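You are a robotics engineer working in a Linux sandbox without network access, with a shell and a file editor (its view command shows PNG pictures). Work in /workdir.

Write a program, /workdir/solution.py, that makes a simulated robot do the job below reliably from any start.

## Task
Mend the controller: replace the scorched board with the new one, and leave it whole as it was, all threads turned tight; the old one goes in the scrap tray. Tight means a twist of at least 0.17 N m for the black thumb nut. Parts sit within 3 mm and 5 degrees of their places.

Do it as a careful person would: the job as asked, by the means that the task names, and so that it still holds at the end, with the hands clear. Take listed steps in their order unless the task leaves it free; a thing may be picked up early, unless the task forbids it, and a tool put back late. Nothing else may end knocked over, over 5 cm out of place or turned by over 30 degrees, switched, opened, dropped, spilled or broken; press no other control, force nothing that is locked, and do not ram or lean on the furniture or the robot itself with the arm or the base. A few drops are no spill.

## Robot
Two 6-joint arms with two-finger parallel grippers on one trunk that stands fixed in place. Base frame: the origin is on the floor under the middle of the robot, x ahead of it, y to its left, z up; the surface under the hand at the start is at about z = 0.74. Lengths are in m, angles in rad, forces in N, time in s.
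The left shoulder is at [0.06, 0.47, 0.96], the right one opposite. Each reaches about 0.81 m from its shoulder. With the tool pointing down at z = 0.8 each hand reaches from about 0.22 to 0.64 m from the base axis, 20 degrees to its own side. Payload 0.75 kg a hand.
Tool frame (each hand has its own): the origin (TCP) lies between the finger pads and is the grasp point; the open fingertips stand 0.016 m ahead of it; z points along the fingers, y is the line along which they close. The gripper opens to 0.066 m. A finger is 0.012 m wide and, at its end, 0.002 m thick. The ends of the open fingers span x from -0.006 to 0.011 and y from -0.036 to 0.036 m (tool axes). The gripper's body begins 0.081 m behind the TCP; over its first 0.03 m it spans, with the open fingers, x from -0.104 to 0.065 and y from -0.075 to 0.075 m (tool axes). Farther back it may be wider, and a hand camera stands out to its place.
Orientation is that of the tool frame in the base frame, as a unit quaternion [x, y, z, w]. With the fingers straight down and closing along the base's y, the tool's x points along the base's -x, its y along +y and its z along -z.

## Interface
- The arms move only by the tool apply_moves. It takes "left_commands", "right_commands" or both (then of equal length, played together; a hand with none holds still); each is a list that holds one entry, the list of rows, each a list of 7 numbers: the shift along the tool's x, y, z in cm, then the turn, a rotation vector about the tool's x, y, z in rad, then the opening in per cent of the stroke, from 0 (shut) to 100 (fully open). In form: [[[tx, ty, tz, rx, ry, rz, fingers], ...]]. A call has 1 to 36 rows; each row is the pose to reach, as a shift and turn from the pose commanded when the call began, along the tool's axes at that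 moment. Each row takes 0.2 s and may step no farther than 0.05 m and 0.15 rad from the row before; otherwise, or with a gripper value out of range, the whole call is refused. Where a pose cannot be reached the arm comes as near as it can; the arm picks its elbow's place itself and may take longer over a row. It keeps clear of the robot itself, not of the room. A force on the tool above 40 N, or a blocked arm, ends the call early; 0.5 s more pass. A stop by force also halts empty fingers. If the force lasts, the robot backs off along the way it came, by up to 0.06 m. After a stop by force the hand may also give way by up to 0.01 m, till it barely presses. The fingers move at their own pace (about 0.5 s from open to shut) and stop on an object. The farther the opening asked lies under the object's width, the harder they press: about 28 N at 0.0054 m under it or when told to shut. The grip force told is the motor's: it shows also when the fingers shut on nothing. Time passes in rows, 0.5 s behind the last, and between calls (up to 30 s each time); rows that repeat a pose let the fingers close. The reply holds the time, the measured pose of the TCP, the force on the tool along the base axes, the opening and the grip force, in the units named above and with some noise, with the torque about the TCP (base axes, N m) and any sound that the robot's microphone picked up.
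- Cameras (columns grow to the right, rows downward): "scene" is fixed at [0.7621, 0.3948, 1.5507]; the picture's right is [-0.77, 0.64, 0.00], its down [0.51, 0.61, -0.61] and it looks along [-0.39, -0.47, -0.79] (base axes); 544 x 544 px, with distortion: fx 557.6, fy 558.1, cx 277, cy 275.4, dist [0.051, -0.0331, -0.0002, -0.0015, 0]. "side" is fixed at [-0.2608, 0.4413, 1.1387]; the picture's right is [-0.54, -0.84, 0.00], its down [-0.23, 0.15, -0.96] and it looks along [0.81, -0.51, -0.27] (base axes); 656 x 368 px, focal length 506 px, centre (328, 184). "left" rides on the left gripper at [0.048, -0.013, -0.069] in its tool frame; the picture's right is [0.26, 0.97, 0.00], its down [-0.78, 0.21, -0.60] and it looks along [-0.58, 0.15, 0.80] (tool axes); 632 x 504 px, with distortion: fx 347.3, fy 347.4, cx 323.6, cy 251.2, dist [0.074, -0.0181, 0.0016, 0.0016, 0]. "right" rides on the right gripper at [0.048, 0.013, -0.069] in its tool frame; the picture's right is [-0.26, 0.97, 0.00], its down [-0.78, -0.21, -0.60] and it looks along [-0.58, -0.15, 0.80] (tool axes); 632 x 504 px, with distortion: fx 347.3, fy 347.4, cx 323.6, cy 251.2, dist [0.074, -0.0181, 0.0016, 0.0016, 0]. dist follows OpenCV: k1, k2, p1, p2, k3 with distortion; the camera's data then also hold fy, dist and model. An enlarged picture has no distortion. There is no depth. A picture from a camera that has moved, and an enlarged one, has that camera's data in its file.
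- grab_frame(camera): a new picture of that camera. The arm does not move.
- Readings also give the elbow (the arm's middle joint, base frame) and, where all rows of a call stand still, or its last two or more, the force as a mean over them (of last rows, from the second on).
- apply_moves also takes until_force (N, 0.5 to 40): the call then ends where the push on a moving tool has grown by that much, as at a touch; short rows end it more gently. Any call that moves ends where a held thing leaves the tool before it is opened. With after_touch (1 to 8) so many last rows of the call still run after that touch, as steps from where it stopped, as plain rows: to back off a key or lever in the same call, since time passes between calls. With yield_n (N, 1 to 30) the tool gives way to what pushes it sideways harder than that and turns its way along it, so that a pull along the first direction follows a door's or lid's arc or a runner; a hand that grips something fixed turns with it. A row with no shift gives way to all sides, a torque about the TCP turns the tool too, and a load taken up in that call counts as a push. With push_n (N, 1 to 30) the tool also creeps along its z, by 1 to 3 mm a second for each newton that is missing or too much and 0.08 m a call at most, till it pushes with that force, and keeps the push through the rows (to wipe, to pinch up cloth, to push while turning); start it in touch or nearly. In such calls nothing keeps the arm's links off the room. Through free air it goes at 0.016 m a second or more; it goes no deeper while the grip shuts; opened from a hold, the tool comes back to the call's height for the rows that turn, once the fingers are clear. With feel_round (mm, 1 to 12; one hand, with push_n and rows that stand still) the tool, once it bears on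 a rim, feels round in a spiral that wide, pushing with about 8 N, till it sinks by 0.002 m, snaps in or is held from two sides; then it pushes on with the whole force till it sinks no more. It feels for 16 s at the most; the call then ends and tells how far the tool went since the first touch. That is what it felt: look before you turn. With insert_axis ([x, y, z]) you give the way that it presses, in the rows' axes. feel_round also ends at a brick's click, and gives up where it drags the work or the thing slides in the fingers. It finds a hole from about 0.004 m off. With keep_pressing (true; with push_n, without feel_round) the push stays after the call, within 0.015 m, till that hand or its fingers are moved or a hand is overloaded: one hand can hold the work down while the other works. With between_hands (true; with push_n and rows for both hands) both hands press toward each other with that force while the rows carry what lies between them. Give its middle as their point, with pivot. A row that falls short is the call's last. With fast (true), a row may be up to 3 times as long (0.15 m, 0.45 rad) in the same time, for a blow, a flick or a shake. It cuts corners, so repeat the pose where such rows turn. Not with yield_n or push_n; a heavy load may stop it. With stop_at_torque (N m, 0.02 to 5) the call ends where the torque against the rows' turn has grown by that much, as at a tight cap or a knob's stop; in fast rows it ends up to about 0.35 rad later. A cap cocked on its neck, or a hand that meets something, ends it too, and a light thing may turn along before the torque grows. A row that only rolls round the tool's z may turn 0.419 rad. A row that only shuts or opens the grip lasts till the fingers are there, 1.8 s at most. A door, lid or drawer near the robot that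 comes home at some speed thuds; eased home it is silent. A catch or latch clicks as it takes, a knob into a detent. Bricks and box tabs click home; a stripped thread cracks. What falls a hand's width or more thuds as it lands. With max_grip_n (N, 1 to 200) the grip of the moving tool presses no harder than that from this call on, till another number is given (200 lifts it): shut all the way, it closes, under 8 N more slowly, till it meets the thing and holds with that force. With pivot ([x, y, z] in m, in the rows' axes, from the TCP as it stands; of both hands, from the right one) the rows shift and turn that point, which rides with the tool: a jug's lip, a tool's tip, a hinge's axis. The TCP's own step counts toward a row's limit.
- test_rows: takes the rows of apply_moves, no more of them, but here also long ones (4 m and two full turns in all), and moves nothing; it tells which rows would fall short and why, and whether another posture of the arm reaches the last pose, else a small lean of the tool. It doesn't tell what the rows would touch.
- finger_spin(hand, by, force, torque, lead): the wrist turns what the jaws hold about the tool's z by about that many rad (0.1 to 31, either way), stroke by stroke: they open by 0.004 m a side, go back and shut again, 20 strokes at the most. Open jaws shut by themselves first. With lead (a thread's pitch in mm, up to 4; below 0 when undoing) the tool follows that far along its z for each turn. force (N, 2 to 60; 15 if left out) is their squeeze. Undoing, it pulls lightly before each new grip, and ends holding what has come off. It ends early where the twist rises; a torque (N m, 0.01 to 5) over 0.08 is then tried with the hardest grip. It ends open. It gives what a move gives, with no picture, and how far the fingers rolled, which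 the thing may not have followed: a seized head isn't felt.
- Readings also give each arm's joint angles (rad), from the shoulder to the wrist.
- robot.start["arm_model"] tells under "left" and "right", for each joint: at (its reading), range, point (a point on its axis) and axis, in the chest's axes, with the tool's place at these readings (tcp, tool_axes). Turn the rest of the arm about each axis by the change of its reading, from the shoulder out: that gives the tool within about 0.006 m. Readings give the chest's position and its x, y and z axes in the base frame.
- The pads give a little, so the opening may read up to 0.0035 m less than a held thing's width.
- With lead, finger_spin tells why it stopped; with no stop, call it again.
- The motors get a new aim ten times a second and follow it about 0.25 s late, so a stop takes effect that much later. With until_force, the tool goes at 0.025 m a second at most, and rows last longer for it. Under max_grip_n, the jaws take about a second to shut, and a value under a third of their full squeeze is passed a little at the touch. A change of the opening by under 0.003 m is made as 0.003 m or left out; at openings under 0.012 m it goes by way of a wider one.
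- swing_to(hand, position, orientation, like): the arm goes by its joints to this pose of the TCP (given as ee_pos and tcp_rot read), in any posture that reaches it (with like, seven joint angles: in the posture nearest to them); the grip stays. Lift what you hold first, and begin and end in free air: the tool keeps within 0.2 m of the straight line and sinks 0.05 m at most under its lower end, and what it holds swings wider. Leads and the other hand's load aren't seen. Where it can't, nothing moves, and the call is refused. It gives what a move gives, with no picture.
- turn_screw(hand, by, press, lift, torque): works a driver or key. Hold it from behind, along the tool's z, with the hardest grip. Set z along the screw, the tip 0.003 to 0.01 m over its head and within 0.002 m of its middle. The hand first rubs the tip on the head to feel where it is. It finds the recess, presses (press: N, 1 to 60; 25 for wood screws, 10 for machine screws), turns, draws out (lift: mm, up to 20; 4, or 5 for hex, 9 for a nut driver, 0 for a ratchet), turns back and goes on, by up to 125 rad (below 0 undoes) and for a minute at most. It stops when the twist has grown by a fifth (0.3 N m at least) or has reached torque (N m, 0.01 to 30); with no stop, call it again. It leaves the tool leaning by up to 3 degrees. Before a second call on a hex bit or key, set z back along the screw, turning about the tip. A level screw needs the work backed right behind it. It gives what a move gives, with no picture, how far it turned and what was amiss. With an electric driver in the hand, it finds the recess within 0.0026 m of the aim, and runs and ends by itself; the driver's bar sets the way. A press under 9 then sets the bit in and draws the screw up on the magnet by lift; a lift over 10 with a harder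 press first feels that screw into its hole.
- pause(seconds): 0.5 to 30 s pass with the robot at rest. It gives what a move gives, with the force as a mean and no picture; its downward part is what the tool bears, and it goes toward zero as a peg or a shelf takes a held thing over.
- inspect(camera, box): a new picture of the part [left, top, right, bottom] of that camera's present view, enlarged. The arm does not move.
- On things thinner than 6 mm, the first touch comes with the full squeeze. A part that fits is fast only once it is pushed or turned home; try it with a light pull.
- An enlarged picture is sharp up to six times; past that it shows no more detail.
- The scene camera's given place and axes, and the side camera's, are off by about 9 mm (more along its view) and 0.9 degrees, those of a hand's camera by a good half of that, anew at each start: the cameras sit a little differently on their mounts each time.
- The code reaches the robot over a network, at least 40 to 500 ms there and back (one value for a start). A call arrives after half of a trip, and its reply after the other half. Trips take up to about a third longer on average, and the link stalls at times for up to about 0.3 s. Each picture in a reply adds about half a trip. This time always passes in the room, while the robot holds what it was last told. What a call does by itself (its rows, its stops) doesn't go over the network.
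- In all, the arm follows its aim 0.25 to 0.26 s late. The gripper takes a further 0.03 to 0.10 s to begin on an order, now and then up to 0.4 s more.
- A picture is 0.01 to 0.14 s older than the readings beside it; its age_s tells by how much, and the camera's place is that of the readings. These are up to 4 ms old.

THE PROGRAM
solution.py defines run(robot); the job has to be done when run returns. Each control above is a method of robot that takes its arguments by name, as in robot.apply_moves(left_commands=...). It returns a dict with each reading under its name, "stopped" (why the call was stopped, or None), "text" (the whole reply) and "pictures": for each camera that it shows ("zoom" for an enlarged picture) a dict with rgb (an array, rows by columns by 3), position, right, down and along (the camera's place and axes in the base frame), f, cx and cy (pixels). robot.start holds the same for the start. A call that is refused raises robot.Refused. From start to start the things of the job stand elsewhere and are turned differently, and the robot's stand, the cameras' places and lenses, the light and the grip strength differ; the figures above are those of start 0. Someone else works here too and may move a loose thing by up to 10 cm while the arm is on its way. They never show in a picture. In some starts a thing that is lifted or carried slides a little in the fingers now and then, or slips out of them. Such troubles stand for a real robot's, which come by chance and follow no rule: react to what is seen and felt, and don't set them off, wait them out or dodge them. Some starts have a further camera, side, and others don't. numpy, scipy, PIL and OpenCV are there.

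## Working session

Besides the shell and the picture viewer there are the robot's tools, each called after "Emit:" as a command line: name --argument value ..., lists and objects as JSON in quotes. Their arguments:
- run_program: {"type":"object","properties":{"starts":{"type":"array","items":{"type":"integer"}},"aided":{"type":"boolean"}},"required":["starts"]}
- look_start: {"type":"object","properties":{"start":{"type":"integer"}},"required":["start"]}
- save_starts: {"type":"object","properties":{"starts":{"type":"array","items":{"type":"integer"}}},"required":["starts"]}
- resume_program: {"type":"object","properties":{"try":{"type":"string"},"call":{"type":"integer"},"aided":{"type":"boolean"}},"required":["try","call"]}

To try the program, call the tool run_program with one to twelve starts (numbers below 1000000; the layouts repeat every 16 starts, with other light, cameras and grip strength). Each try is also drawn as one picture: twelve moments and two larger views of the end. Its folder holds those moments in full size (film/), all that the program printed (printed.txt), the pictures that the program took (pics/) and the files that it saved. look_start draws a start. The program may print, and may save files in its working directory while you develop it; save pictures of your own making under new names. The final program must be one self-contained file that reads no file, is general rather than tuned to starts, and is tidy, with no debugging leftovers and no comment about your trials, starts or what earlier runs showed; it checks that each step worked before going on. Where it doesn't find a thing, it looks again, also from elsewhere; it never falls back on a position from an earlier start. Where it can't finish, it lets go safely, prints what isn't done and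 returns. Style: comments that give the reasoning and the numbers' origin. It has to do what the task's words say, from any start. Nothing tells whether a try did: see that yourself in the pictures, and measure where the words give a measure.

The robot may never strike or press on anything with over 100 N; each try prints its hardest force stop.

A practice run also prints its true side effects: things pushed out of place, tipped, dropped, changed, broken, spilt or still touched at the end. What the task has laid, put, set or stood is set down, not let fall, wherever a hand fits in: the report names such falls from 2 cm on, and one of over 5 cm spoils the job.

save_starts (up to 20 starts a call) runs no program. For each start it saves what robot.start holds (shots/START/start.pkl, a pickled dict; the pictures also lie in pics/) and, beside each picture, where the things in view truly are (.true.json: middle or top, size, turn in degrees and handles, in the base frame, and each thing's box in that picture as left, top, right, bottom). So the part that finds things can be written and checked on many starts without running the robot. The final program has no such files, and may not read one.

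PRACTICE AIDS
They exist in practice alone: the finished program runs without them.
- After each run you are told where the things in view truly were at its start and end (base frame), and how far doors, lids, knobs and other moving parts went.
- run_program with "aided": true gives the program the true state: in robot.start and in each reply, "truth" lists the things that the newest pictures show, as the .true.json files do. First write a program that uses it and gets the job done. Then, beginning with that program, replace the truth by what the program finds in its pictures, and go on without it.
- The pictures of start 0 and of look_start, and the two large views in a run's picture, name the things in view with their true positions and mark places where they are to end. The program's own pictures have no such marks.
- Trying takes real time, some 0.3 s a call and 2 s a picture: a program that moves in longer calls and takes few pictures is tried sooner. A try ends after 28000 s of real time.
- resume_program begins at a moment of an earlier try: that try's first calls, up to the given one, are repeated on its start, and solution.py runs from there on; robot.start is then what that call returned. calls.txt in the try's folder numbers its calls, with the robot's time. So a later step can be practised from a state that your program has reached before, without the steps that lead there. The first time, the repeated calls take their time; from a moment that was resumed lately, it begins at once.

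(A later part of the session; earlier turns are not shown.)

```bash
cd /workdir; cat src/c_models.py src/d_arm.py
```

```text
# ---------------------------------------------------------------------------
# The parts, in mm, as measured in enlarged pictures. Each stands on z = 0.
# The controller's x runs along it, and the boards' heat sinks face that way.
# ---------------------------------------------------------------------------

BENCH = 0.74
STUD_X, STUD_TOP = 63.0, 80.5
PLINTH, HOOD_HEIGHT, FAN_HEIGHT = 14.0, 60.0, 14.3
NUT_RADIUS, NUT_HEIGHT = 11.0, 14.0
SLOTS, SLOT_FLOOR, GUIDE_TOP = (-34.0, -2.0, 30.0), 15.6, 41.6
BOARD_HEIGHT, BOARD_FRONT, BOARD_BACK = 50.0, 9.0, -3.1


def at_mm(x, y, z):
    return pose(np.array([x, y, z]) * MM)


HOOD_SEAT = at_mm(0, 0, PLINTH)
NUT_SEATS = [at_mm(side * STUD_X, 0, PLINTH + HOOD_HEIGHT) for side in (-1, 1)]
BOARD_SEATS = [at_mm(x, 0, SLOT_FLOOR) for x in SLOTS]
REST_SEAT = at_mm(0.4, 0, 7.8) @ pose(turn=rot(EY * 1.5 * DEG))


def finger_shape(width):
    """Both fingers in the tool's axes: wedges whose inner faces spread by 5.5 degrees."""
    shape = Shape()
    for side in (-1, 1):
        def section(back):
            inner = side * (width / MM / 2 + 0.0967 * back)
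            outer = inner + side * (2.45 + 0.324 * back)
            far, near, z = -1.35 - 0.35 * back, 8.45 + 0.208 * back, 16 - back
            return [(far, inner, z), (near + 0.6, inner, z), (near, outer, z), (far, outer, z)]
        tip = section(0)
        shape.line(tip[0], tip[1], -side * EY, EZ, -1, step=1)
        shape.line(tip[0], section(62)[0], -side * EY, -EX, -1, step=2)
        shape.line(tip[2], section(36)[2], EX, side * EY, -1, step=1.5)
        shape.hull(tip + section(70))
    return shape


def nut_shape():
    """A knurled head on a narrower neck; the bore shows black at both ends."""
    shape = Shape()
    shape.post(0, 0, NUT_RADIUS, 5.65, NUT_HEIGHT - 0.4, -1, rims=(1, 0))
    shape.post(0, 0, 6.4, 0, 5.65, -1, 0.4, rims=(1, 0))
    shape.ring((0, 0, NUT_HEIGHT), NUT_RADIUS - 0.5, tone=-1, count=32)
    shape.ring((0, 0, NUT_HEIGHT), 3.15, EZ, -1, count=12, mark=True)
    shape.ring((0, 0, 0), 3.4, -EZ, -1, count=12, mark=True)
    return shape


def stud_shape():
    """What stands out of the hood: the hole, the thread and its tapered tip."""
    shape = Shape()
    shape.ring((0, 0, 0), 3.0, tone=-1, count=16, mark=True)
    shape.post(0, 0, 2.5, 0, 4, rims=(0, 0), step=1)
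    shape.ring((0, 0, STUD_TOP - PLINTH - HOOD_HEIGHT), 1.65, count=12, mark=True)
    return shape


def hood_shape():
    shape = Shape()
    shape.box((-76, -33, 0), (76, 33, HOOD_HEIGHT), trim=3, upright=0)
    shape.box((-20, -20, HOOD_HEIGHT), (20, 20, HOOD_HEIGHT + FAN_HEIGHT), -1, step=2, trim=3,
              upright=0)
    for side in (-1, 1):
        for slit in range(-6, 7):
            for way in (-1, 1):
                x = 8.1 * slit + 1.2 * way
                shape.line((x, 33 * side, 13), (x, 33 * side, 44.5), side * EY, way * EX, -1, 0.5,
                           step=8, mark=True)
    return shape


def loose_hood_shape():
    """With the holes for the studs, and the shade inside its 2 mm walls."""
    shape = hood_shape()
    for side in (-1, 1):
        shape.ring((side * STUD_X, 0, HOOD_HEIGHT), 3.0, tone=-1, count=16, mark=True)
        shape.line((-74, 31 * side, 0), (74, 31 * side, 0), -EZ, side * EY, -1, mark=True)
        shape.line((74 * side, -31, 0), (74 * side, 31, 0), -EZ, side * EX, -1, mark=True)
    return shape


def shut_shape(nuts):
    """The controller under its hood; nuts gives the height (m) of the nut on each stud that has one."""
    shape = Shape().join(hood_shape(), HOOD_SEAT)
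    shape.box((-76, -33, 0), (76, 33, PLINTH), trim=3, weight=0.3, skip=("+z",), upright=0)
    for stud, seat in enumerate(NUT_SEATS):
        shape.join(*((nut_shape(), raised(seat, nuts[stud])) if stud in nuts else (stud_shape(), seat)))
    return shape


def board_shape(sink=1):
    """A board on its edge, with the heat sink toward +x; sink is that one's tone."""
    shape = Shape()
    shape.box((-0.8, -23, 0), (0.8, 23, BOARD_HEIGHT), step=2)
    shape.box((0.8, -15.1, 29.5), (2.8, 15.1, BOARD_HEIGHT), sink, step=2, skip=("-x", "+x"))
    for y in 4.78 * np.arange(-3, 4):
        shape.box((2.8, y - 0.76, 29.5), (BOARD_FRONT, y + 0.76, BOARD_HEIGHT), sink, 0.5,
                  skip=("-x", "-z"), trim=0.5)
    for y in (-10, 10):
        shape.box((BOARD_BACK, y - 4.9, 34.2), (-0.8, y + 4.9, 47.9), -1, 0.5, skip=("+x",))
    return shape


def open_shape(boards):
    """The open controller; boards gives the tone of the heat sink in each slot that is filled."""
    shape = Shape()
    shape.box((-75.7, -32.8, 0), (75.7, 32.8, 13.4), weight=0.3, trim=3, upright=0)
    shape.box((-55, -28.5, PLINTH), (55, 28.5, SLOT_FLOOR), -1, skip=("-z",), upright=0)
    for side in (-1, 1):
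        shape.post(STUD_X * side, 0, 4.35, PLINTH, 71, rims=(1, 0))
        shape.post(STUD_X * side, 0, 2.5, 73, STUD_TOP, weight=0.5, rims=(0, 0))
    for slot, x in enumerate(SLOTS):
        shape.box((x - 4.4, -27.4, SLOT_FLOOR), (x + 4.4, 27.4, 24.6), -1, 0.5)
        for y in (-24.05, 24.05):
            shape.box((x - 3.5, y - 3.5, 24.6), (x + 3.5, y + 3.5, GUIDE_TOP), 1, step=1.5, trim=0.7)
        if slot in boards:
            shape.join(board_shape(boards[slot]), BOARD_SEATS[slot])
    return shape


def rest_shape():
    shape = Shape()
    shape.box((-29.8, -34.85, 0), (29.8, 34.85, 7.2), -1, trim=2, upright=0.3)
    shape.box((-9.8, -29, 7.2), (9.8, 29, 21.4), -1, 0.5, skip=("-z",))
    return shape


def tray_shape():
    shape = Shape()
    shape.box((-75, -55, 1), (75, 55, 27), step=4, trim=12, upright=0)
    return shape


def mirrored(*points):
    return [(i * x, j * y, z) for x, y, z in points for i in (-1, 1) for j in (-1, 1)]


def hood_marks(foot):
    top = foot + HOOD_HEIGHT
    return {"dark": mirrored((17, 17, top + FAN_HEIGHT), (14, 5, top + FAN_HEIGHT), (5, 14, top + FAN_HEIGHT)),
            "sage": mirrored((38, 26, top), (70, 27, top), (42, 8, top))}


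SHUT_MARKS = hood_marks(PLINTH)
OPEN_MARKS = {"green": mirrored((50, 24, 16), (50, 10, 16), (18, 8, 16)), "grey": mirrored((68, 25, 14)),
              "yellow": mirrored((STUD_X - 1, 2, 40), (STUD_X + 1, 2, 60))}
REST_MARKS = {"dark": mirrored((25, 30, 7), (25, 10, 7), (8, 31, 7)),
              "grey": mirrored((45, 20, 0), (20, 50, 0))}
TRAY_MARKS = {"yellow": mirrored((68, 48, 26), (68, 15, 26), (25, 48, 26), (25, 15, 4)),
              "grey": mirrored((95, 30, 14), (45, 75, 14))}
TIPPED_HOOD_MARKS = {"sage": mirrored((68, 20, 66), (60, 8, 66), (35, 24, 66)),
                     "grey": mirrored((115, 15, 30), (50, 70, 30))}
NUT_MARKS = {"dark": mirrored((5, 5, 12)), "grey": mirrored((23, 10, 7), (10, 23, 7))}
HOOD_LIES = {0: hood_marks(0), 90: TIPPED_HOOD_MARKS, 180: TIPPED_HOOD_MARKS}
NUT_LIES = dict.fromkeys((0, 52, 90, 180), NUT_MARKS)   # at 52 degrees it rests on head and neck

# ---------------------------------------------------------------------------
# Moving: soft joints with friction, whose readings are some degrees off.
# ---------------------------------------------------------------------------

STROKE = 0.066
JOINTS = [0, 1, 3, 4, 5, 6]         # the third of the seven readings is a dummy
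JITTER = np.array([1.2, 1.5, 2, 3, 3, 3]) * 1e-3    # chance error of a joint's resting place
STIFFNESS = np.array([200, 265, 350, 65, 90, 22])   # N m / rad: motor torque over the lag
ELBOW_STRAIGHT = np.arctan2(0.06, 0.30)             # the upper arm is cranked by 0.06 m
DOWN = np.diag([-1.0, 1.0, -1.0])   # fingers down, closing along y


class Upset(Exception):
    """A step didn't go as meant. It may be tried again after a fresh look."""


class Trouble(Exception):
    """A step didn't work, and trying again is no use."""


def hand_down(place, heading=0.0, lean=0.0, flipped=False):
    """A tool's pose. The fingers point down, or lean their tips toward the heading, and close
    across it. The camera trails behind them, unless the hand is flipped."""
    return pose(place, rot(EZ * heading) @ rot(-EY * lean) @ DOWN @ rot(EZ * np.pi * flipped))


def gap(a, b):
    """The twist, in base axes and about a's origin, that takes pose a to pose b."""
    return np.r_[b[:3, 3] - a[:3, 3], rotvec(b[:3, :3] @ a[:3, :3].T)]


class Chain:
    """An arm's kinematics, from the model that the robot gives."""

    def __init__(self, model, chest):
        self.rest = np.array(model["at"])[JOINTS]
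        self.limits = np.array(model["range"])[JOINTS]
        self.limits[3] = np.clip(self.limits[3], -2, 2)     # the forearm is never to turn over
        self.points = np.array(model["point"])[JOINTS] + chest
        self.axes = unit(np.array(model["axis"])[JOINTS])
        u, _, v = np.linalg.svd(np.array(model["tool_axes"]).T)
        self.tool = pose(np.array(model["tcp"]) + chest, u @ v)
        self.shoulder, elbow, wrist = self.points[[1, 2, 4]]
        self.span = norm(elbow - self.shoulder) + norm(wrist - elbow)
        self.wrist = carry(inv(self.tool), wrist)

    def unfold(self, angles):
        """The tool's pose, and each joint's point and axis."""
        link, points, axes = np.eye(4), [], []
        for point, axis, turn in zip(self.points, self.axes, angles - self.rest):
            points.append(carry(link, point))
            axes.append(link[:3, :3] @ axis)
            spin = rot(axis * turn)
            link = link @ pose(point - spin @ point, spin)
        return link @ self.tool, np.array(points), np.array(axes)

    def forward(self, angles):
        return self.unfold(angles)[0]

    def rates(self, angles):
        tool, points, axes = self.unfold(angles)
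        return tool, np.vstack([np.cross(axes, tool[:3, 3] - points).T, axes.T])

    def solve(self, target, seed):
        """The angles nearest to the seed for a pose, or the nearest that the elbow allows."""
        angles = np.array(seed, float)
        for _ in range(40):
            tool, rates = self.rates(angles)
            step = np.linalg.solve(rates.T @ rates + 1e-6 * np.eye(6), rates.T @ gap(tool, target))
            before = angles
            angles = angles + step / max(1, np.abs(step).max() / 0.4)
            angles[2] = max(angles[2], ELBOW_STRAIGHT + 0.02)
            if np.abs(angles - before).max() < 1e-6:
                break
        return angles


class Arm:
    """Takes a hand to true poses.

    The estimator supplies what the readings are off by (`error`: six joint offsets and a
    shift). Friction lets each joint stop short of its aim on either side, by up to 0.02 rad
    at the shoulder, which is 12 mm at the hand. So every row aims beyond its goal by that
    play, joint by joint, and the play is learnt from where the joints come to rest.
    """

    def __init__(self, robot, name, estimate):
        self.robot, self.name, self.estimate = robot, name, estimate
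        self.side = 1 if name == "left" else -1
        self.chain = Chain(robot.start["arm_model"][name], np.array(robot.start["chest position"]))
        self.take(robot.start)
        self.aim = self.chain.forward(self.angles)
        self.opening = self.width
        self.load = 0.0
        self.heard = ""
        self.play = np.c_[np.zeros(6), np.ones(6)]
        self.play_doubt = np.array([np.diag([0.005, 0.25]) ** 2] * 6)

    def take(self, reply):
        self.reply = reply
        self.read = pose(reply[self.name + "_ee_pos"],
                         Rotation.from_quat(reply[self.name + "_tcp_rot"]).as_matrix())
        self.angles = self.refined(np.array(reply[self.name + "_joint angles"])[JOINTS], self.read)
        self.width = reply[self.name + "_width"]
        self.force = np.array(reply.get(self.name + "_mean force", reply[self.name + "_contact_force"]))
        self.torque = np.array(reply[self.name + "_moment"]) @ self.read[:3, 2]

    def refined(self, angles, read):
        """Joint angles refined by a pose that was read, each weighed by its noise: 0.12 mm
        and 1.2 mrad for the pose, 0.6 mrad for an angle."""
        tool, rates = self.chain.rates(angles)
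        noise = rates @ rates.T * 0.6e-3 ** 2 + spread(0.12 * MM, 1.2e-3)
        return angles + 0.6e-3 ** 2 * rates.T @ np.linalg.solve(noise, gap(tool, read))

    @property
    def error(self):
        return self.estimate[self.name]

    def pose_at(self, angles, error=None):
        error = self.error if error is None else error
        return pose(error[6:]) @ self.chain.forward(angles + error[:6])

    @property
    def pose(self):
        return self.pose_at(self.angles)

    def angles_for(self, target, seed=None):
        """The readings at a true pose, elbow up, and with the wrist's roll within its range.
        A pose that is out of reach is drawn toward the shoulder."""
        target = pose(-self.error[6:]) @ target
        way = carry(target, self.chain.wrist) - self.chain.shoulder
        target = pose(unit(way) * min(self.chain.span - 0.002 - norm(way), 0)) @ target
        if seed is None:
            seed = np.array([-self.side * np.arctan2(way[1], way[0]), 0.4, 1.3, 0, 1.4, 0])
            seed[5] = rotvec(inv(self.chain.forward(seed)) @ target)[2]
        angles = self.chain.solve(target, seed + self.error[:6]) - self.error[:6]
        angles[5] = wrap(angles[5])
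        return angles

    def ease(self, target):
        """How far (m) a pose lies within reach. An angle to spare counts 0.1 m a radian, be it
        to a joint's limit or to the straight wrist, where two joints would fight."""
        spare = self.chain.span - norm(carry(target, self.chain.wrist) - self.chain.shoulder)
        if spare < 0:
            return spare
        angles = self.angles_for(target)
        low, high = self.chain.limits.T
        return min(spare, 0.1 * min(*(angles - low), *(high - angles), angles[4] - 0.15))

    def overhang(self, at):
        """How far out from the shoulder the wrist is at a pose."""
        return norm((carry(at, self.chain.wrist) - self.chain.shoulder)[:2])

    def usual_play(self, angles):
        """Half the play of each joint; the shoulder's grows with the arm's overhang."""
        return np.array([0.002, 0.004 + 0.028 * self.overhang(self.chain.forward(angles)), 0.005, 0.0015, 0.003, 0.0015])

    def lead(self, angles, force):
        """How far the aims have to lead the joints for the hand to exert a force."""
        return self.chain.rates(angles)[1][:3].T @ force / STIFFNESS

    def call(self, rows, **options):
        """Plays rows of twists from the present aim; tells whether they ran to their end."""
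        fingers = float(np.clip(100 * self.opening / STROKE, 0, 100))
        rows = [[*(row * np.array([100, 100, 100, 1, 1, 1])).round(5).tolist(), fingers] for row in rows]
        try:
            self.take(self.robot.apply_moves(**{self.name + "_commands": [rows]}, **options))
        except self.robot.Refused as refusal:
            raise Upset(f"a move was refused ({refusal})") from refusal
        self.heard += "".join(line for line in self.reply["text"].splitlines() if "heard" in line)
        if self.reply["stopped"]:
            # After a stop the robot aims at where the hand is.
            self.aim = self.chain.forward(self.angles + self.play[:, 0])
            self.play_doubt[:, 0, 0] += 0.008 ** 2
        return not self.reply["stopped"]

    def send(self, aims, opening=None, **options):
        """Plays joint aims as rows, with rows put in where a step would be too long."""
        self.opening = self.opening if opening is None else opening
        poses, last = [], self.aim
        for aim in np.clip(aims, *(self.chain.limits + (0.01, -0.01)).T):
            step = to_twist(inv(last) @ self.chain.forward(aim))
            count = int(max(norm(step[:3]) / 0.045, norm(step[3:]) / 0.14)) + 1
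            poses += [last @ from_twist(step * (k + 1) / count) for k in range(count)]
            last = poses[-1]
        while poses:
            turned = np.cumsum([norm(gap(a, b)[3:]) for a, b in zip([self.aim] + poses, poses)])
            count = min(36, int(np.sum(turned < 3.0)))
            if not self.call([to_twist(inv(self.aim) @ p) for p in poses[:count]], **options):
                raise Upset(f"the {self.name} hand was {self.reply['stopped']}")
            self.aim, poses = poses[count - 1], poses[count:]

    def roll(self, by, opening=None, step=0.41, **options):
        """Sets the fingers, and then turns the last joint alone, so that the others stay where
        their friction holds them. Tells whether the turn ran to its end, or to a torque."""
        count = int(abs(by) / step) + 1
        shares = np.arange(1, count + 1) / count
        if opening is not None:
            self.opening, shares = opening, np.r_[0, 0, shares]
        done = self.call([np.r_[np.zeros(5), by * share] for share in shares], **options)
        if done:
            self.aim = self.aim @ flat(0, 0, 0, by)
        elif "torque" not in self.reply["stopped"]:
            raise Upset(f"the {self.name} hand was {self.reply['stopped']}")
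        return done

    def path(self, target, step=0.035, start=None):
        """Readings along a straight line. The turn follows the joints, so the roll can't wrap."""
        start = self.angles if start is None else start
        origin, goal = self.pose_at(start), self.angles_for(target)
        count = int(max(norm(gap(origin, target)[:3]) / step, np.abs(goal - start).max() / 0.11)) + 1
        angles = []
        for share in np.arange(1, count) / count:
            seed = start + share * (goal - start)
            place = origin[:3, 3] + share * (target[:3, 3] - origin[:3, 3])
            angles.append(self.angles_for(pose(place, self.pose_at(seed)[:3, :3]), seed))
        return np.array(angles + [goal])

    def follow(self, path, opening=None, free=True, relax=True):
        """One pass along a path of readings. In free air it also teaches the play."""
        start = self.angles
        steps = np.diff(np.vstack([start, path]), axis=0)
        half = self.usual_play(path[-1])
        ways = np.sign(steps) * (np.abs(path[-1] - start) + np.abs(steps) > 0.06 * half)
        bearing = np.array([self.lead(angles, EZ * self.load) for angles in path])
        middle, reach = self.play[:, 0] + bearing, self.play[:, 1] * half
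        # Take up the play first, so that all joints set off together. At the end let the aim
        # back to the middle of the play, where the joints don't creep on.
        aims = [start + middle[0] + 0.8 * ways[0] * reach, *(path + middle + ways * reach)]
        aims += [aims[-1]] * 2 + [path[-1] + middle[-1]] * relax
        self.send(aims, opening)
        self.play_doubt[:, 0, 0] += (0.0005 + 0.006 * min(np.abs(path[-1] - start)[:3].max(), 1)) ** 2
        for j in range(6) if free else ():
            way, moved = ways[-1, j], self.angles[j] - start[j]
            if len(path) < 3 and abs(moved) > 0.001:
                way = np.sign(moved)
            if way:
                lead = way * max(way * aims[-1][j], way * aims[-2][j]) - self.angles[j] - bearing[-1, j]
                rates, doubt = np.array([1, way * half[j]]), self.play_doubt[j]
                gain = doubt @ rates / (rates @ doubt @ rates + JITTER[j] ** 2)
                self.play[j] += gain * (lead - rates @ self.play[j])
                self.play[j, 1] = np.clip(self.play[j, 1], 0.4, 1.8)
                self.play_doubt[j] = doubt - np.outer(gain, rates @ doubt) + np.diag([0, 0.02]) ** 2

    def miss(self, target):
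        """A turn counts by what it does 3 cm from the fingertips; height matters least."""
        miss = gap(self.pose, target)
        return max(norm(miss[:3] * (1, 1, 0.6)), 0.03 * norm(miss[3:]))

    def move(self, target, within=0.01, opening=None, tries=5):
        """Goes straight to a true pose in free air, and corrects until it is that near (m).
        A load near the payload may be more than the shoulder lifts when it is far out. It then
        slides along the bench, so it is taken slowly, and its lag isn't mistaken for play."""
        for attempt in range(tries):
            if self.miss(target) < within and (attempt or opening is None):
                break
            self.follow(self.path(target, 0.008 if self.load else 0.035), opening, free=not self.load)

    def ease_to(self, target, relax=True):
        """One slow pass toward a pose, where the hand may meet something on the way."""
        self.follow(self.path(target, 0.003), free=False, relax=relax)

    def press(self, force, at=None):
        """Pushes straight down (N), over and above the joints' friction, or stops pushing."""
        angles = self.angles if at is None else self.angles_for(at, self.angles)
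        lead = self.lead(angles, -EZ * force)
        friction = np.tanh(lead / 0.002) * self.play[:, 1] * self.usual_play(angles)
        last, aim = self.chain.solve(self.aim, self.angles), angles + self.play[:, 0] + lead + friction
        self.send([last + (aim - last) * min(k / 3, 1) for k in range(1, 7)])

    def wiggle(self, sway, turn, axes):
        """Sways the fingertips along two level axes (m each) and twists them (rad), each at its
        own pace, about the present aim. The wrist alone does it, as it has the least friction."""
        middle = self.chain.solve(self.aim, self.angles)
        rates = self.chain.rates(self.angles)[1][np.ix_([0, 1, 5], [3, 4, 5])]
        beats = np.sin(2 * np.pi * np.arange(1, 25)[:, None] * np.array([4, 3, 5]) / 24)
        twists = np.c_[(beats[:, :2] * sway) @ axes[:2, :2].T, beats[:, 2] * turn]
        self.send(middle + np.pad(np.linalg.solve(rates, twists.T).T, ((0, 0), (3, 0))))

    def grip(self, opening, force=200):
        """Sets the fingers; 200 N lifts the limit on their squeeze."""
        self.send([self.chain.solve(self.aim, self.angles)] * 4, opening, max_grip_n=force)
```

```bash
cd /workdir; cat src/e_world.py src/f_cell.py
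```

```text
# ---------------------------------------------------------------------------
# Knowing: one Kalman filter for the arms' errors and the places of the things.
# ---------------------------------------------------------------------------

class Estimate:
    """Named blocks of unknowns with a joint covariance.

    A thing that stands on the bench has x, y and yaw. Seeing it gives six numbers, so the
    other three, and every further look, go to correct the arm that carries the camera.
    """

    def __init__(self):
        self.value, self.doubt, self.slots = np.zeros(0), np.zeros((0, 0)), {}

    def set(self, name, value, spread):
        if name not in self.slots:
            self.slots[name] = np.arange(len(value)) + len(self.value)
            self.value = np.r_[self.value, value]
            self.doubt = np.pad(self.doubt, (0, len(value)))
        slots = self.slots[name]
        self.value[slots] = value
        self.doubt[slots], self.doubt[:, slots] = 0, 0
        self.loosen(name, spread)

    def loosen(self, name, spread):
        self.doubt[self.slots[name], self.slots[name]] += np.square(spread)

    def __getitem__(self, name):
        return self.value[self.slots[name]]

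    def __contains__(self, name):
        return name in self.slots

    def linearise(self, names, model):
        """A modelled pose, and its rates (in its own axes) over all unknowns."""
        expected = model(*(self[name] for name in names))
        rates = np.zeros((6, len(self.value)))
        for slot in np.concatenate([self.slots[name] for name in names]):
            nudged = self.value.copy()
            nudged[slot] += 1e-5
            rates[:, slot] = to_twist(inv(expected) @ model(*(nudged[self.slots[n]] for n in names))) / 1e-5
        return expected, rates

    def expect(self, names, model):
        expected, rates = self.linearise(names, model)
        return expected, rates @ self.doubt @ rates.T

    def update(self, names, model, seen, noise):
        """Takes in a measured pose; repeated, since the first guess may be degrees off."""
        before = self.value.copy()
        for _ in range(3):
            expected, rates = self.linearise(names, model)
            gain = self.doubt @ rates.T @ np.linalg.inv(rates @ self.doubt @ rates.T + noise)
            self.value = before + gain @ (to_twist(inv(expected) @ seen) + rates @ (self.value - before))
        self.doubt = self.doubt - gain @ rates @ self.doubt
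        self.doubt = (self.doubt + self.doubt.T) / 2



def on_bench(place):
    x, y, yaw = place
    return flat(x, y, BENCH, yaw)


class Thing:
    """A loose thing: its model, the colours to find it by, and its place on the bench."""

    def __init__(self, name, estimate, shape, marks, size, least, roughness=1.0):
        self.name, self.estimate = name, estimate
        self.shape, self.marks = shape, marks
        self.size = np.array(size) * MM     # half length, half width, height
        self.least = least                  # edge points that a search has to confirm
        self.roughness = roughness          # how much worse than usual its model is
        self.weight = 0.0                   # N; left out where the arm doesn't notice it
        self.tilt = 0                       # degrees that it is tipped by
        self.stands = False
        self.lost = False                   # it fell, or wasn't seen where it should be

    @property
    def pose(self):
        return on_bench(self.estimate[self.name])

    @property
    def middle(self):
        return self.pose[:3, 3] + EZ * self.size[2] / 2

    def put(self, at, doubt):
        self.estimate.set(self.name, [at[0, 3], at[1, 3], yaw_of(at)], [doubt, doubt, 8 * doubt])
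        self.stands = True

    def stirred(self, by):
        self.estimate.loosen(self.name, [by, by, 10 * by])

    def block(self, margin=0.0):
        x, y, top = self.size + margin
        return np.array([(-x, -y, 0), (x, y, top)])

    def covers(self, points, margin, at):
        (low, high), inside = self.block(margin), carry(inv(at), points)
        return np.all((inside > low) & (inside < high), axis=1).any()


class Part(Thing):
    """A thing that is carried about. If it falls, it may come to lie tipped about its x axis,
    toward +y. Its lies are those tilts, each with the colours to find it by."""

    def __init__(self, name, estimate, model, lies, least, roughness=1.0):
        super().__init__(name, estimate, model, lies[0], np.zeros(3), least, roughness)
        self.model, self.lies = model, lies
        self.lay(0)

    @property
    def lie(self):
        """The lie that it settles into from its present tilt."""
        return min(self.lies, key=lambda lie: abs(lie - self.tilt))

    def lay(self, tilt):
        """Tips the model. `frame` is then the part's own frame, seen from its place on the bench."""
        turn = rot(-EX * tilt * DEG)
        points = self.model.rows[:, :3] @ turn.T
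        low, high = points.min(0), points.max(0)
        self.tilt, self.marks = tilt, self.lies.get(tilt, self.marks)
        self.frame = pose((0, -(low[1] + high[1]) / 2, -low[2]), turn)
        self.shape, self.size = Shape().join(self.model, self.frame), (high - low) * (0.5, 0.5, 1)


def block_points(low, high, step=0.02):
    """Points on the faces of a block."""
    axes = [np.linspace(a, b, int((b - a) / step) + 2) for a, b in zip(low, high)]
    grid = np.stack(np.meshgrid(*axes), -1).reshape(-1, 3)
    return grid[np.any((grid == low) | (grid == high), axis=1)]


class Hand(Arm):
    """An arm with its camera, and what it holds."""

    def __init__(self, robot, name, estimate):
        super().__init__(robot, name, estimate)
        # The joints are degrees off, but so that the fingertips are only "some millimetres" off.
        estimate.set(name, np.zeros(9), np.r_[np.array([1.6, 1.6, 1.6, 2.8, 2.8, 2.2]) * DEG, [3 * MM] * 3])
        usual = hand_down((0.38, 0.1 * self.side, BENCH + 0.12))
        angles = self.angles_for(usual)
        estimate.update([name], lambda error: self.pose_at(angles, error), usual, spread((0.006, 0.006, 0.004), 1))
        self.mount = inv(self.read) @ Picture(robot.start["pictures"][name]).told
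        self.eye = inv(self.mount)          # the tool's pose in the camera
        self.last_look, self.knows_fingers = self.angles, False
        self.hold(None, None)
        # Rail, small camera, large camera, motor and wrist, in mm and the tool's axes.
        camera = -13 * self.side
        self.body = np.vstack([block_points(*block) for block in MM * np.array([
            [(-34, -75, -110), (34, 75, -81)], [(34, camera - 14, -92), (68, camera + 14, -60)],
            [(-116, -33, -160), (-45, 33, -92)], [(-45, -28, -150), (28, 28, -110)],
            [(-28, -28, -215), (28, 28, -150)]])])

    def hold(self, thing, grasp):
        """Notes what the fingers have taken, and its pose in the tool."""
        self.held, self.grasp, self.first_grasp = thing, grasp, grasp
        self.load = thing.weight if thing else 0.0
        if thing:
            thing.stands = False

    def finger_points(self, opening):
        half = opening / 2 / MM
        return np.vstack([block_points(*block) for block in MM * np.array([
            [(-8, -half - 9, -4), (13, half + 9, 16)], [(-17, -half - 21, -29), (18, half + 21, -4)],
            [(-24, -half - 27, -81), (24, half + 27, -29)]])])

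    def photo(self):
        """A picture, with the readings it was taken at and the solids that block its view."""
        picture = Picture(self.robot.grab_frame(camera=self.name)["pictures"][self.name])
        for _ in range(2):
            self.angles = self.refined(self.angles, picture.told @ inv(self.mount))
        picture.hand, picture.angles = self, self.angles
        picture.fingers = Shape().join(finger_shape(self.width), self.eye).solids
        # The arm's errors change with its posture, so what is known of them fades as it moves.
        way = min(np.abs(self.angles - self.last_look).max(), 1.5)
        self.estimate.loosen(self.name, np.r_[[(0.02 + 0.1 * way) * DEG] * 6, [(0.2 + 0.5 * way) * MM] * 3])
        self.last_look = self.angles
        return picture

    def find_fingers(self):
        """The camera sits some millimetres off its told place; the fingers' outline shows where."""
        picture = self.photo()
        shape, told, fits = finger_shape(self.width), inv(self.mount), []
        shape.solids = []
        for nearer in np.arange(-18, 19, 3) * MM:
            guess = pose(EZ * nearer) @ told
            shift = Trace(picture, shape, guess).slide(60, 3)[1] / picture.f * 0.085
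            fits.append(Fit(picture, shape, told, spread(0.01, 0.005), begin=pose((*shift, 0)) @ guess,
                            reach=10))
        best = max(fits, key=lambda fit: fit.merit)
        if best.share > 0.8:
            self.eye = best.seen
        return best.share > 0.8

    def camera(self, angles, error=None):
        return self.pose_at(angles, error) @ inv(self.eye)

    def check_grasp(self, picture=None):
        """Measures how the held thing lies in the fingers, where it may have slid."""
        picture = picture or self.photo()
        # Flat jaws fix a thing across them; along them it may shift and swivel.
        to_thing = inv(self.first_grasp)
        turn = np.kron(np.eye(2), to_thing[:3, :3])
        turn[:3, 3:] = np.cross(to_thing[:3, 3], to_thing[:3, :3].T).T
        doubt = turn @ spread(np.array([2.5, 0.7, 2.5]) * MM, np.array([0.015, 0.06, 0.015])) @ turn.T
        shape = self.held.shape
        fit = Fit(picture, shape, self.eye @ self.first_grasp, doubt, picture.fingers, begin=self.eye @ self.grasp)
        if fit.share < 0.7:
            guesses = [self.eye @ pose((0, 0, 0.01 + slid), rot(EY * swivel)) @ pose((0, 0, -0.01)) @ self.grasp
                       for slid in (-0.003, 0, 0.003, 0.006) for swivel in np.arange(-20, 21, 5) * DEG]
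            other = seek(picture, shape, guesses, 0.006, doubt, picture.fingers)
            fit = other if other and other.merit > fit.merit else fit
        print('  grasp', self.held.name, '%.2f/%d' % (fit.share, fit.count), tw(inv(self.eye) @ fit.seen @ inv(self.first_grasp)), 'w', self.width); shot(picture, fit, 'grasp')  #dbg
        if fit.share < 0.45:
            raise Upset(f"the {self.held.name} isn't seen in the fingers")
        self.grasp = inv(self.eye) @ fit.seen


STAND_FRONT = 0.185     # the robot's own stand overhangs the bench up to here


class Chart:
    """Which part of the bench is bare, and how high things stand on the rest."""

    CELL = 0.004
    X, Y = np.arange(0.0, 0.9, CELL), np.arange(-0.7, 0.7, CELL)

    def __init__(self):
        x, y = np.meshgrid(self.X, self.Y, indexing="ij")
        self.places = np.dstack([x, y, np.full(x.shape, BENCH)])
        self.plain, self.rough = np.zeros(x.shape, bool), np.zeros(x.shape, bool)
        self.bare, self.unknown = np.zeros(x.shape, bool), np.full(x.shape, 0.28, np.float32)

    def cells(self, points):
        index = np.round((points[:, :2] - (self.X[0], self.Y[0])) / self.CELL).astype(int)
        return tuple(np.clip(index, 0, np.array(self.bare.shape) - 1).T)

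    def footprint(self, thing, margin, at=None):
        (x0, y0, _), (x1, y1, _) = thing.block(margin)
        corners = carry(thing.pose if at is None else at, [(x0, y0, 0), (x1, y0, 0), (x1, y1, 0), (x0, y1, 0)])
        outline = np.array(self.cells(corners)[::-1], np.int32).T
        return cv2.fillConvexPoly(np.zeros(self.bare.shape, np.uint8), outline, 1) > 0

    def depth_in(self, area):
        return cv2.distanceTransform(area.astype(np.uint8), cv2.DIST_L2, 5) * self.CELL

    def add(self, picture, things):
        """Notes where a picture shows smooth grey, and where it shows anything else."""
        view = inv(picture.hand.camera(picture.angles))
        known = Shape()
        for thing in things:
            known.solids.append(half_spaces(carry(view @ thing.pose, block_points(*thing.block(0.008), 1))))
        # The fingers are bulkier near the camera than their model, so follow their dark.
        fingers = blind_spots(picture, picture.fingers) > 0.5
        _, blobs = cv2.connectedComponents((fingers | (picture.colours["dark"] > 0.5)).astype(np.uint8))
        blind = cv2.dilate(np.isin(blobs, np.unique(blobs[fingers])).astype(np.uint8), np.ones((13, 13)))
        blind = (blind > 0) | (blind_spots(picture, known.solids) > 0)
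        # Lines, such as the bench's edge, stand out against the grain; soft shadows don't.
        level = np.log(picture.tones[..., 0] + 10)
        lines = np.abs(cv2.GaussianBlur(level, (0, 0), 1.2) - cv2.GaussianBlur(level, (0, 0), 2.5))
        grey = picture.colours["grey"] > 0.5
        odd = ~grey | (lines > max(0.008, 7 * np.median(lines[grey & ~blind])))
        points = carry(view, self.places)
        pixels = picture.project(points)
        shown = picture.holds(pixels, 6) & (points[..., 2] > 0.05) & (np.linalg.norm(points, axis=2) < 0.6)
        shown &= picture.sample(pixels, blind.astype(np.float32)) == 0
        odd = picture.sample(pixels, cv2.dilate(odd.astype(np.float32), np.ones((3, 3)))) > 0.5
        self.plain |= shown & ~odd
        self.rough |= shown & odd
        # The floor and the leaflet are grey too. Bench is only what joins the things' places
        # by a way 3 cm wide, with no line across it.
        feet = np.any([self.footprint(thing, 0.012) for thing in things], axis=0)
        near = np.any([self.footprint(thing, 0.025) for thing in things], axis=0)
        self.plain |= near
        self.rough &= ~feet
        ground = self.plain & ~self.rough
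        _, parts = cv2.connectedComponents((self.depth_in(ground) > 0.015).astype(np.uint8))
        core = np.isin(parts, np.unique(parts[feet])) & (parts > 0)
        # Widening it and narrowing it again fills specks of grain and slivers not seen.
        self.bare = self.depth_in(self.depth_in(~core) < 0.045) > 0.03
        self.bare &= (self.depth_in(~(self.bare & ground)) < 0.009) & (self.places[..., 0] > STAND_FRONT)
        # Whatever else stands there is taken to rise as steeply as the leaflet, and as high.
        self.unknown = np.minimum(2 * self.depth_in(~self.bare), 0.28)

    def heights(self, things, slack=0.0):
        """With a margin of 8 mm round the things, less the slack."""
        result = np.maximum(self.unknown - 2 * slack, 0)
        for thing in things:
            area = self.footprint(thing, 0.008 - slack)
            result[area] = np.maximum(result[area], thing.size[2])
        return result

    def room(self, heights, points, may_touch=False):
        """How far the lowest of the points is above what lies beneath it."""
        under = heights[self.cells(points)]
        room = points[:, 2] - BENCH - under
        return np.min(room[under > 0] if may_touch else room, initial=1.0)
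```

```bash
cd /workdir; cat src/g_hands.py
```

```text
# ---------------------------------------------------------------------------
# Finding, fetching and setting down.
# ---------------------------------------------------------------------------

AMPLE = 0.03    # more reach or room to spare than this is of no further use
NO_WAY = -0.05  # the worth of a pose with no reach or room to spare lies under this


class Cell:
    """Both hands and the things on the bench."""

    def __init__(self, robot):
        self.robot, self.estimate, self.chart = robot, Estimate(), Chart()
        self.left, self.right = (Hand(robot, name, self.estimate) for name in ("left", "right"))
        self.things = []

    def new_thing(self, kind, name, *model):
        self.things.append(kind(name, self.estimate, *model))
        return self.things[-1]

    def standing(self, *but):
        return [thing for thing in self.things if thing.stands and thing not in but]

    def screens(self, picture, thing):
        hand, screens = picture.hand, Shape()
        if hand.held:
            screens.join(hand.held.shape, hand.eye @ hand.grasp, edges=False)
        for other in self.standing(thing):
            screens.join(other.shape, inv(hand.camera(picture.angles)) @ other.pose, edges=False)
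        return picture.fingers + screens.solids

    def view_of(self, picture, thing):
        """The unknowns that a thing's pose in a picture's camera depends on, and how."""
        def model(error, place):
            return inv(picture.hand.camera(picture.angles, error)) @ on_bench(place)
        return [picture.hand.name, thing.name], model

    def believe(self, picture, thing, fit):
        """Corrects a thing's place and the arm's errors by a fit."""
        # Fit again with next to no prior, so that the filter doesn't count its own guess twice.
        fit = Fit(picture, thing.shape, fit.seen, spread(0.005, 0.03), self.screens(picture, thing), reach=2)
        # The fit takes its points' errors as independent, but an edge's points share theirs.
        noise = (6 * fit.doubt + spread(0.2 * MM, 0.002)) * thing.roughness ** 2
        expected, doubt = self.estimate.expect(*self.view_of(picture, thing))
        miss = to_twist(inv(expected) @ fit.seen)
        odd = miss @ np.linalg.solve(doubt + noise, miss)
        print('  see', picture.hand.name[0], thing.name, '%.2f/%d' % (fit.share, fit.count), tw(inv(expected) @ fit.seen), 'chi %.0f' % odd); shot(picture, fit, thing.name)  #dbg
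        if odd > 22:     # chance gives that once in a thousand looks: the thing has been moved
            # If the fit doesn't even stand level on the bench, it is a false one.
            if fit.count < thing.least / 2 or miss[2:5] @ np.linalg.solve((doubt + noise)[2:5, 2:5], miss[2:5]) > 35:
                return None
            self.estimate.loosen(thing.name, [norm(miss[:2]), norm(miss[:2]), abs(miss[5])])
        self.estimate.update(*self.view_of(picture, thing), fit.seen, noise)
        thing.lost = False
        return fit

    def sight(self, picture, thing):
        """Fits a thing near where it is expected. Gives the fit, or None."""
        guess, doubt = self.estimate.expect(*self.view_of(picture, thing))
        doubt = doubt + spread(0.5 * MM, 0.003)
        screens = self.screens(picture, thing)
        for _ in range(2):
            sigma = np.sqrt(np.diag(doubt))
            # A fit finds its way from 3 per cent off in distance and 2 degrees off in yaw.
            guesses = [pose(guess[:3, 3] * farther) @ guess @ flat(0, 0, 0, turn)
                       for farther in ladder(2.5 * sigma[:3].max() / norm(guess[:3, 3]), 0.05)
                       for turn in ladder(2.5 * sigma[5] * (thing.size[0] > 0.02), 0.06)]
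            fit = seek(picture, thing.shape, guesses, 3 * sigma[:3].max() + 0.002, doubt, screens)
            if fit and fit.share > 0.55 and fit.count > max(thing.least / 6, 12):
                return fit
            doubt = doubt + spread(np.array([5, 5, 1]) * MM, np.array([0.005, 0.005, 0.06]))
        print('  MISS', picture.hand.name[0], thing.name, fit and '%.2f/%d' % (fit.share, fit.count)); shot(picture, fit, 'MISS')  #dbg
        return None

    def look(self, picture, thing):
        fit = self.sight(picture, thing)
        return fit and self.believe(picture, thing, fit)

    def search(self, picture, thing, radius, share=0.6):
        """The best fit of a thing within a radius of its last place, or None."""
        camera, last, small = picture.hand.camera(picture.angles), thing.pose, thing.size[0] < 0.02
        # The parts drawn on the leaflet look like real ones, but don't lie on plain bench.
        grid = np.s_[::2 - small, ::2 - small]
        places = self.chart.places[grid][~self.chart.rough[grid]]
        places = places[(np.linalg.norm(places - last[:3, 3], axis=1) < radius) & (places[:, 0] > 0.15)]
        for other in self.standing(thing):
            if not other.lost:
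                places = places[~self.chart.footprint(other, 0.004)[self.chart.cells(places)]]
        places = places[picture.holds(picture.project(carry(inv(camera), places)))]
        yaws = yaw_of(last) + (np.zeros(1) if small else np.arange(-90, 90, 10) * DEG)
        turns = ladder(0.07 * (not small), 0.07)
        if thing.tilt % 180:    # on its side it points some way, which its marks don't tell
            turns = np.arange(0, 360, 20) * DEG if small else np.r_[turns, turns + np.pi]
        screens, fits = self.screens(picture, thing), []
        for found in scan(picture, camera, thing.marks, places, yaws, screens) if len(places) else ():
            guess = inv(camera) @ found
            guesses = [pose(guess[:3, 3] * farther) @ guess @ flat(0, 0, 0, turn)
                       for farther in ladder(0.1, 0.05) for turn in turns]
            fits.append(seek(picture, thing.shape, guesses, 0.015, spread(0.012, 0.05), screens, keep=2))
        fits = [fit for fit in fits if fit and fit.share > share and fit.count > thing.least]
        return max(fits, key=lambda fit: fit.merit, default=None)

    def rummage(self, picture, part, radius):
        """Searches for a part in each way that it may lie, and leaves it in the likeliest."""
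        fits = {}
        for tilt in part.lies:
            part.lay(tilt)
            fits[tilt] = self.search(picture, part, radius, 0.5)
        print('  lies', part.name, {t: f and '%.2f/%d' % (f.share, f.count) for t, f in fits.items()}); any(fits.values()) or shot(picture, None, 'NONE')  #dbg
        part.lay(max(fits, key=lambda tilt: fits[tilt].merit if fits[tilt] else 0))
        return fits[part.tilt]

    def adopt(self, fit, thing):
        thing.put(fit.picture.hand.camera(fit.picture.angles) @ fit.seen, 0.03)
        return self.believe(fit.picture, thing, fit)

    def spot(self, picture, thing, radius=0.14):
        """Looks for a thing at its place, and else as far round as someone may have moved it."""
        if thing.lost and isinstance(thing, Part):
            fit = self.rummage(picture, thing, radius)
        elif fit := self.look(picture, thing):
            return fit
        else:
            fit = self.search(picture, thing, radius)
        return fit and self.adopt(fit, thing)

    def find(self, hand, thing, distance=0.22):
        """Looks at a thing from above, and from higher up if it isn't seen."""
        for distance in (distance, 0.33):
            fit = self.spot(self.view(hand, thing.middle, distance), thing)
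            if fit:
                return fit
        thing.lost = True
        raise Upset(f"the {thing.name} isn't where it was")

    def view(self, hand, point, distance, slant=0.0):
        """A picture that shows a point in its upper third, above the fingers, and past other
        things. A point that is too far out is seen from nearer the shoulder."""
        ahead = carry(inv(hand.eye), unit((0, -0.33, 1)) * distance)
        way = (point - hand.chain.shoulder) * (1, 1, 0)
        heights = self.chart.heights(self.standing())
        poses = []
        for short, lean, turn in product((0, 0.06, 0.12), (0, 0.25, 0.5), np.arange(-4, 5) * 0.55):
            at = hand_down(point - short * unit(way), np.arctan2(way[1], way[0]) / 2 + turn, lean) @ pose(-ahead)
            sight = np.linspace(point, (at @ inv(hand.eye))[:3, 3])
            blocked = np.mean(sight[:, 2] - BENCH < heights[self.chart.cells(sight)])
            poses.append((0.25 * short + 0.02 * abs(lean - slant) + 0.004 * abs(turn) + 0.05 * blocked, at))
        self.travel(hand, self.choose(hand, np.eye(4), poses, STROKE, (), heights)[1], None if hand.held else STROKE)
        return hand.photo()

    def room(self, hand, at, heights, opening):
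        """How far a hand at that pose, with what it holds, is above the things and the bench."""
        tips = hand.finger_points(opening)
        if hand.held:
            tips = np.vstack([tips, carry(hand.grasp, block_points(*hand.held.block()))])
        return min(self.chart.room(heights, carry(at, hand.body)),
                   self.chart.room(heights, carry(at, tips), may_touch=True))

    def comfort(self, hand, at, heights, opening):
        room = self.room(hand, at, heights, opening)
        return room if room < 0 else min(hand.ease(at), room, AMPLE)

    def choose(self, hand, place, goals, opening, but, heights=None):
        """Of poses (each with a cost, in m) in the frame `place`, the most comfortable one."""
        heights = self.chart.heights(self.standing(*but)) if heights is None else heights
        best, choice = -1.0, goals[0][1]
        for cost, goal in sorted(goals, key=lambda item: item[0]):
            if AMPLE - cost > best:
                worth = self.comfort(hand, place @ goal, heights, opening)
                worth = worth - cost if worth > 0.005 else worth - 0.1
                if worth > best:
                    best, choice = worth, goal
        return best, choice

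    def travel(self, hand, target, opening=None, within=0.008):
        """Goes to a pose, and on the way rises as high as it takes to pass over everything."""
        heights = self.chart.heights(self.standing())
        wide = max(hand.width, opening or 0)
        way = [hand.pose] + [hand.pose_at(angles) for angles in hand.path(target, 0.015)]
        needs = np.array([at[2, 3] + 0.015 - self.room(hand, at, heights, wide) for at in way])
        sweep = norm(gap(way[0], target) * (1, 1, 0, 0.04, 0.04, 0.04))
        if sweep > 0.01 and np.any(needs > np.array([at[2, 3] for at in way]) + 0.005):
            level = min(needs.max(), BENCH + 0.24)
            for stop in (way[0], target):
                if level > stop[2, 3] + 0.004:
                    hand.move(raised(stop, level - stop[2, 3]), 0.004, tries=2)
        hand.move(target, within, opening)

    def withdraw(self, hand):
        """Takes a hand aside, out of the other one's way."""
        self.travel(hand, hand_down((0.3, 0.34 * hand.side, BENCH + 0.25)), within=0.03)

    def track(self, hand, thing):
        """A look from where the hand is. What it holds is checked in the same picture."""
        picture = hand.photo()
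        if hand.held:
            hand.check_grasp(picture)
        fit = self.spot(picture, thing)
        if not fit:
            thing.lost = True
            raise Upset(f"the {thing.name} isn't where it was")
        return fit

    def close_in(self, hand, thing, goal, stages):
        """Brings what the hand holds over a pose in a thing's frame, or the empty hand up to it
        along its fingers. Each stage is a distance and how near the hand has to be there, going
        by a picture from that very spot."""
        def target(height):
            if hand.held:
                return raised(thing.pose @ goal, height) @ inv(hand.grasp)
            return thing.pose @ goal @ pose(-EZ * height)
        for number, (height, within) in enumerate(stages):
            for _ in range(4):
                hand.move(target(height), within, tries=7)
                fit = self.track(hand, thing)
                miss = hand.miss(target(height))
                print('  stage %.3f miss %.1f' % (height, miss * 1e3), tw(gap(hand.pose, target(height))))  #dbg
                if miss > (0.012 if number else 0.03):
                    raise Upset(f"the {thing.name} has moved")
                if miss < 1.4 * within:
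                    break
        return fit

    def reach_for(self, hand, thing, goals, opening, stages, heights=None):
        """Brings the open hand to the best of some grasps in a thing's frame, and gives it."""
        worth, goal = self.choose(hand, thing.pose, goals, opening, [thing], heights)
        if worth < NO_WAY:
            raise Upset(f"the {hand.name} hand can't get at the {thing.name}")
        self.travel(hand, thing.pose @ goal @ pose(-EZ * stages[0][0]), opening)
        self.close_in(hand, thing, goal, stages)
        return goal

    def clasp(self, hand, width, force=200):
        """Shuts the fingers on something that they should read that wide."""
        hand.grip(0, force)
        print('  clasp', hand.name[0], hand.width, hand.reply[hand.name + '_grasp_force'])  #dbg
        if not width[0] < hand.width < width[1]:
            raise Upset(f"the {hand.name} hand's grip reads {hand.width / MM:.0f} mm")

    def touch_down(self, hand, place):
        """Lowers the held thing at a place until it is borne: the hand stops short, or is pushed
        by three times what friction reads."""
        for depth in (0.002, 0.006, 0.01, 0.014):
            target, before = raised(place, -depth) @ inv(hand.grasp), hand.pose[2, 3]
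            hand.ease_to(target)
            print('  touch', depth, tw(gap(hand.pose, target)), hand.force)  #dbg
            stuck = before - hand.pose[2, 3] < 0.002 < hand.pose[2, 3] - target[2, 3]
            if hand.force[2] > 9 or (depth > 0.002 and stuck):
                break

    def work_in(self, hand, seat, mouth):
        """Lowers the held thing toward a seat, through a mouth that high above it. The fits
        leave only tenths of a millimetre, so where it bears on the rim it is wiggled."""
        def level(height):
            return raised(seat, height) @ inv(hand.grasp)
        hand.ease_to(level(mouth - 0.009), relax=False)
        for sway in (1.5, 2.2, 3, 4, 0):
            print('  in', tw(inv(seat) @ hand.pose @ hand.grasp), hand.force)  #dbg
            # On a rim the arm's give lets it read up to 3 mm lower than it is.
            if hand.pose[2, 3] < level(mouth - 0.005)[2, 3]:
                return
            if sway:
                hand.wiggle(sway * MM, (0.5 + 0.4 * sway) * DEG, seat)
        raise Upset(f"the {hand.held.name} doesn't go in")

    def let_go(self, hand, opening, rise):
        hand.hold(None, None)
        hand.press(0)
        hand.grip(opening)
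        hand.move(hand.pose @ pose(-EZ * rise))

    def set_down(self, hand, place):
        """Stands the held thing on the bench, and makes sure that it stands."""
        thing = hand.held
        self.travel(hand, raised(place, 0.012) @ inv(hand.grasp))
        hand.check_grasp()
        hand.move(raised(place, 0.007) @ inv(hand.grasp), 0.002)
        self.touch_down(hand, place)
        # Its place is known by the hand, so it shares that arm's errors.
        thing.put(hand.pose @ hand.grasp, 0.03)
        self.estimate.update([hand.name, thing.name], lambda error, at: inv(hand.pose_at(hand.angles, error)) @ on_bench(at),
                             hand.grasp, spread(0.002, 0.04))
        self.let_go(hand, min(hand.width + 0.026, STROKE), 0.05)
        if thing.tilt:
            thing.lost = True   # it settles into one of its lies
        else:
            self.track(hand, thing)
```

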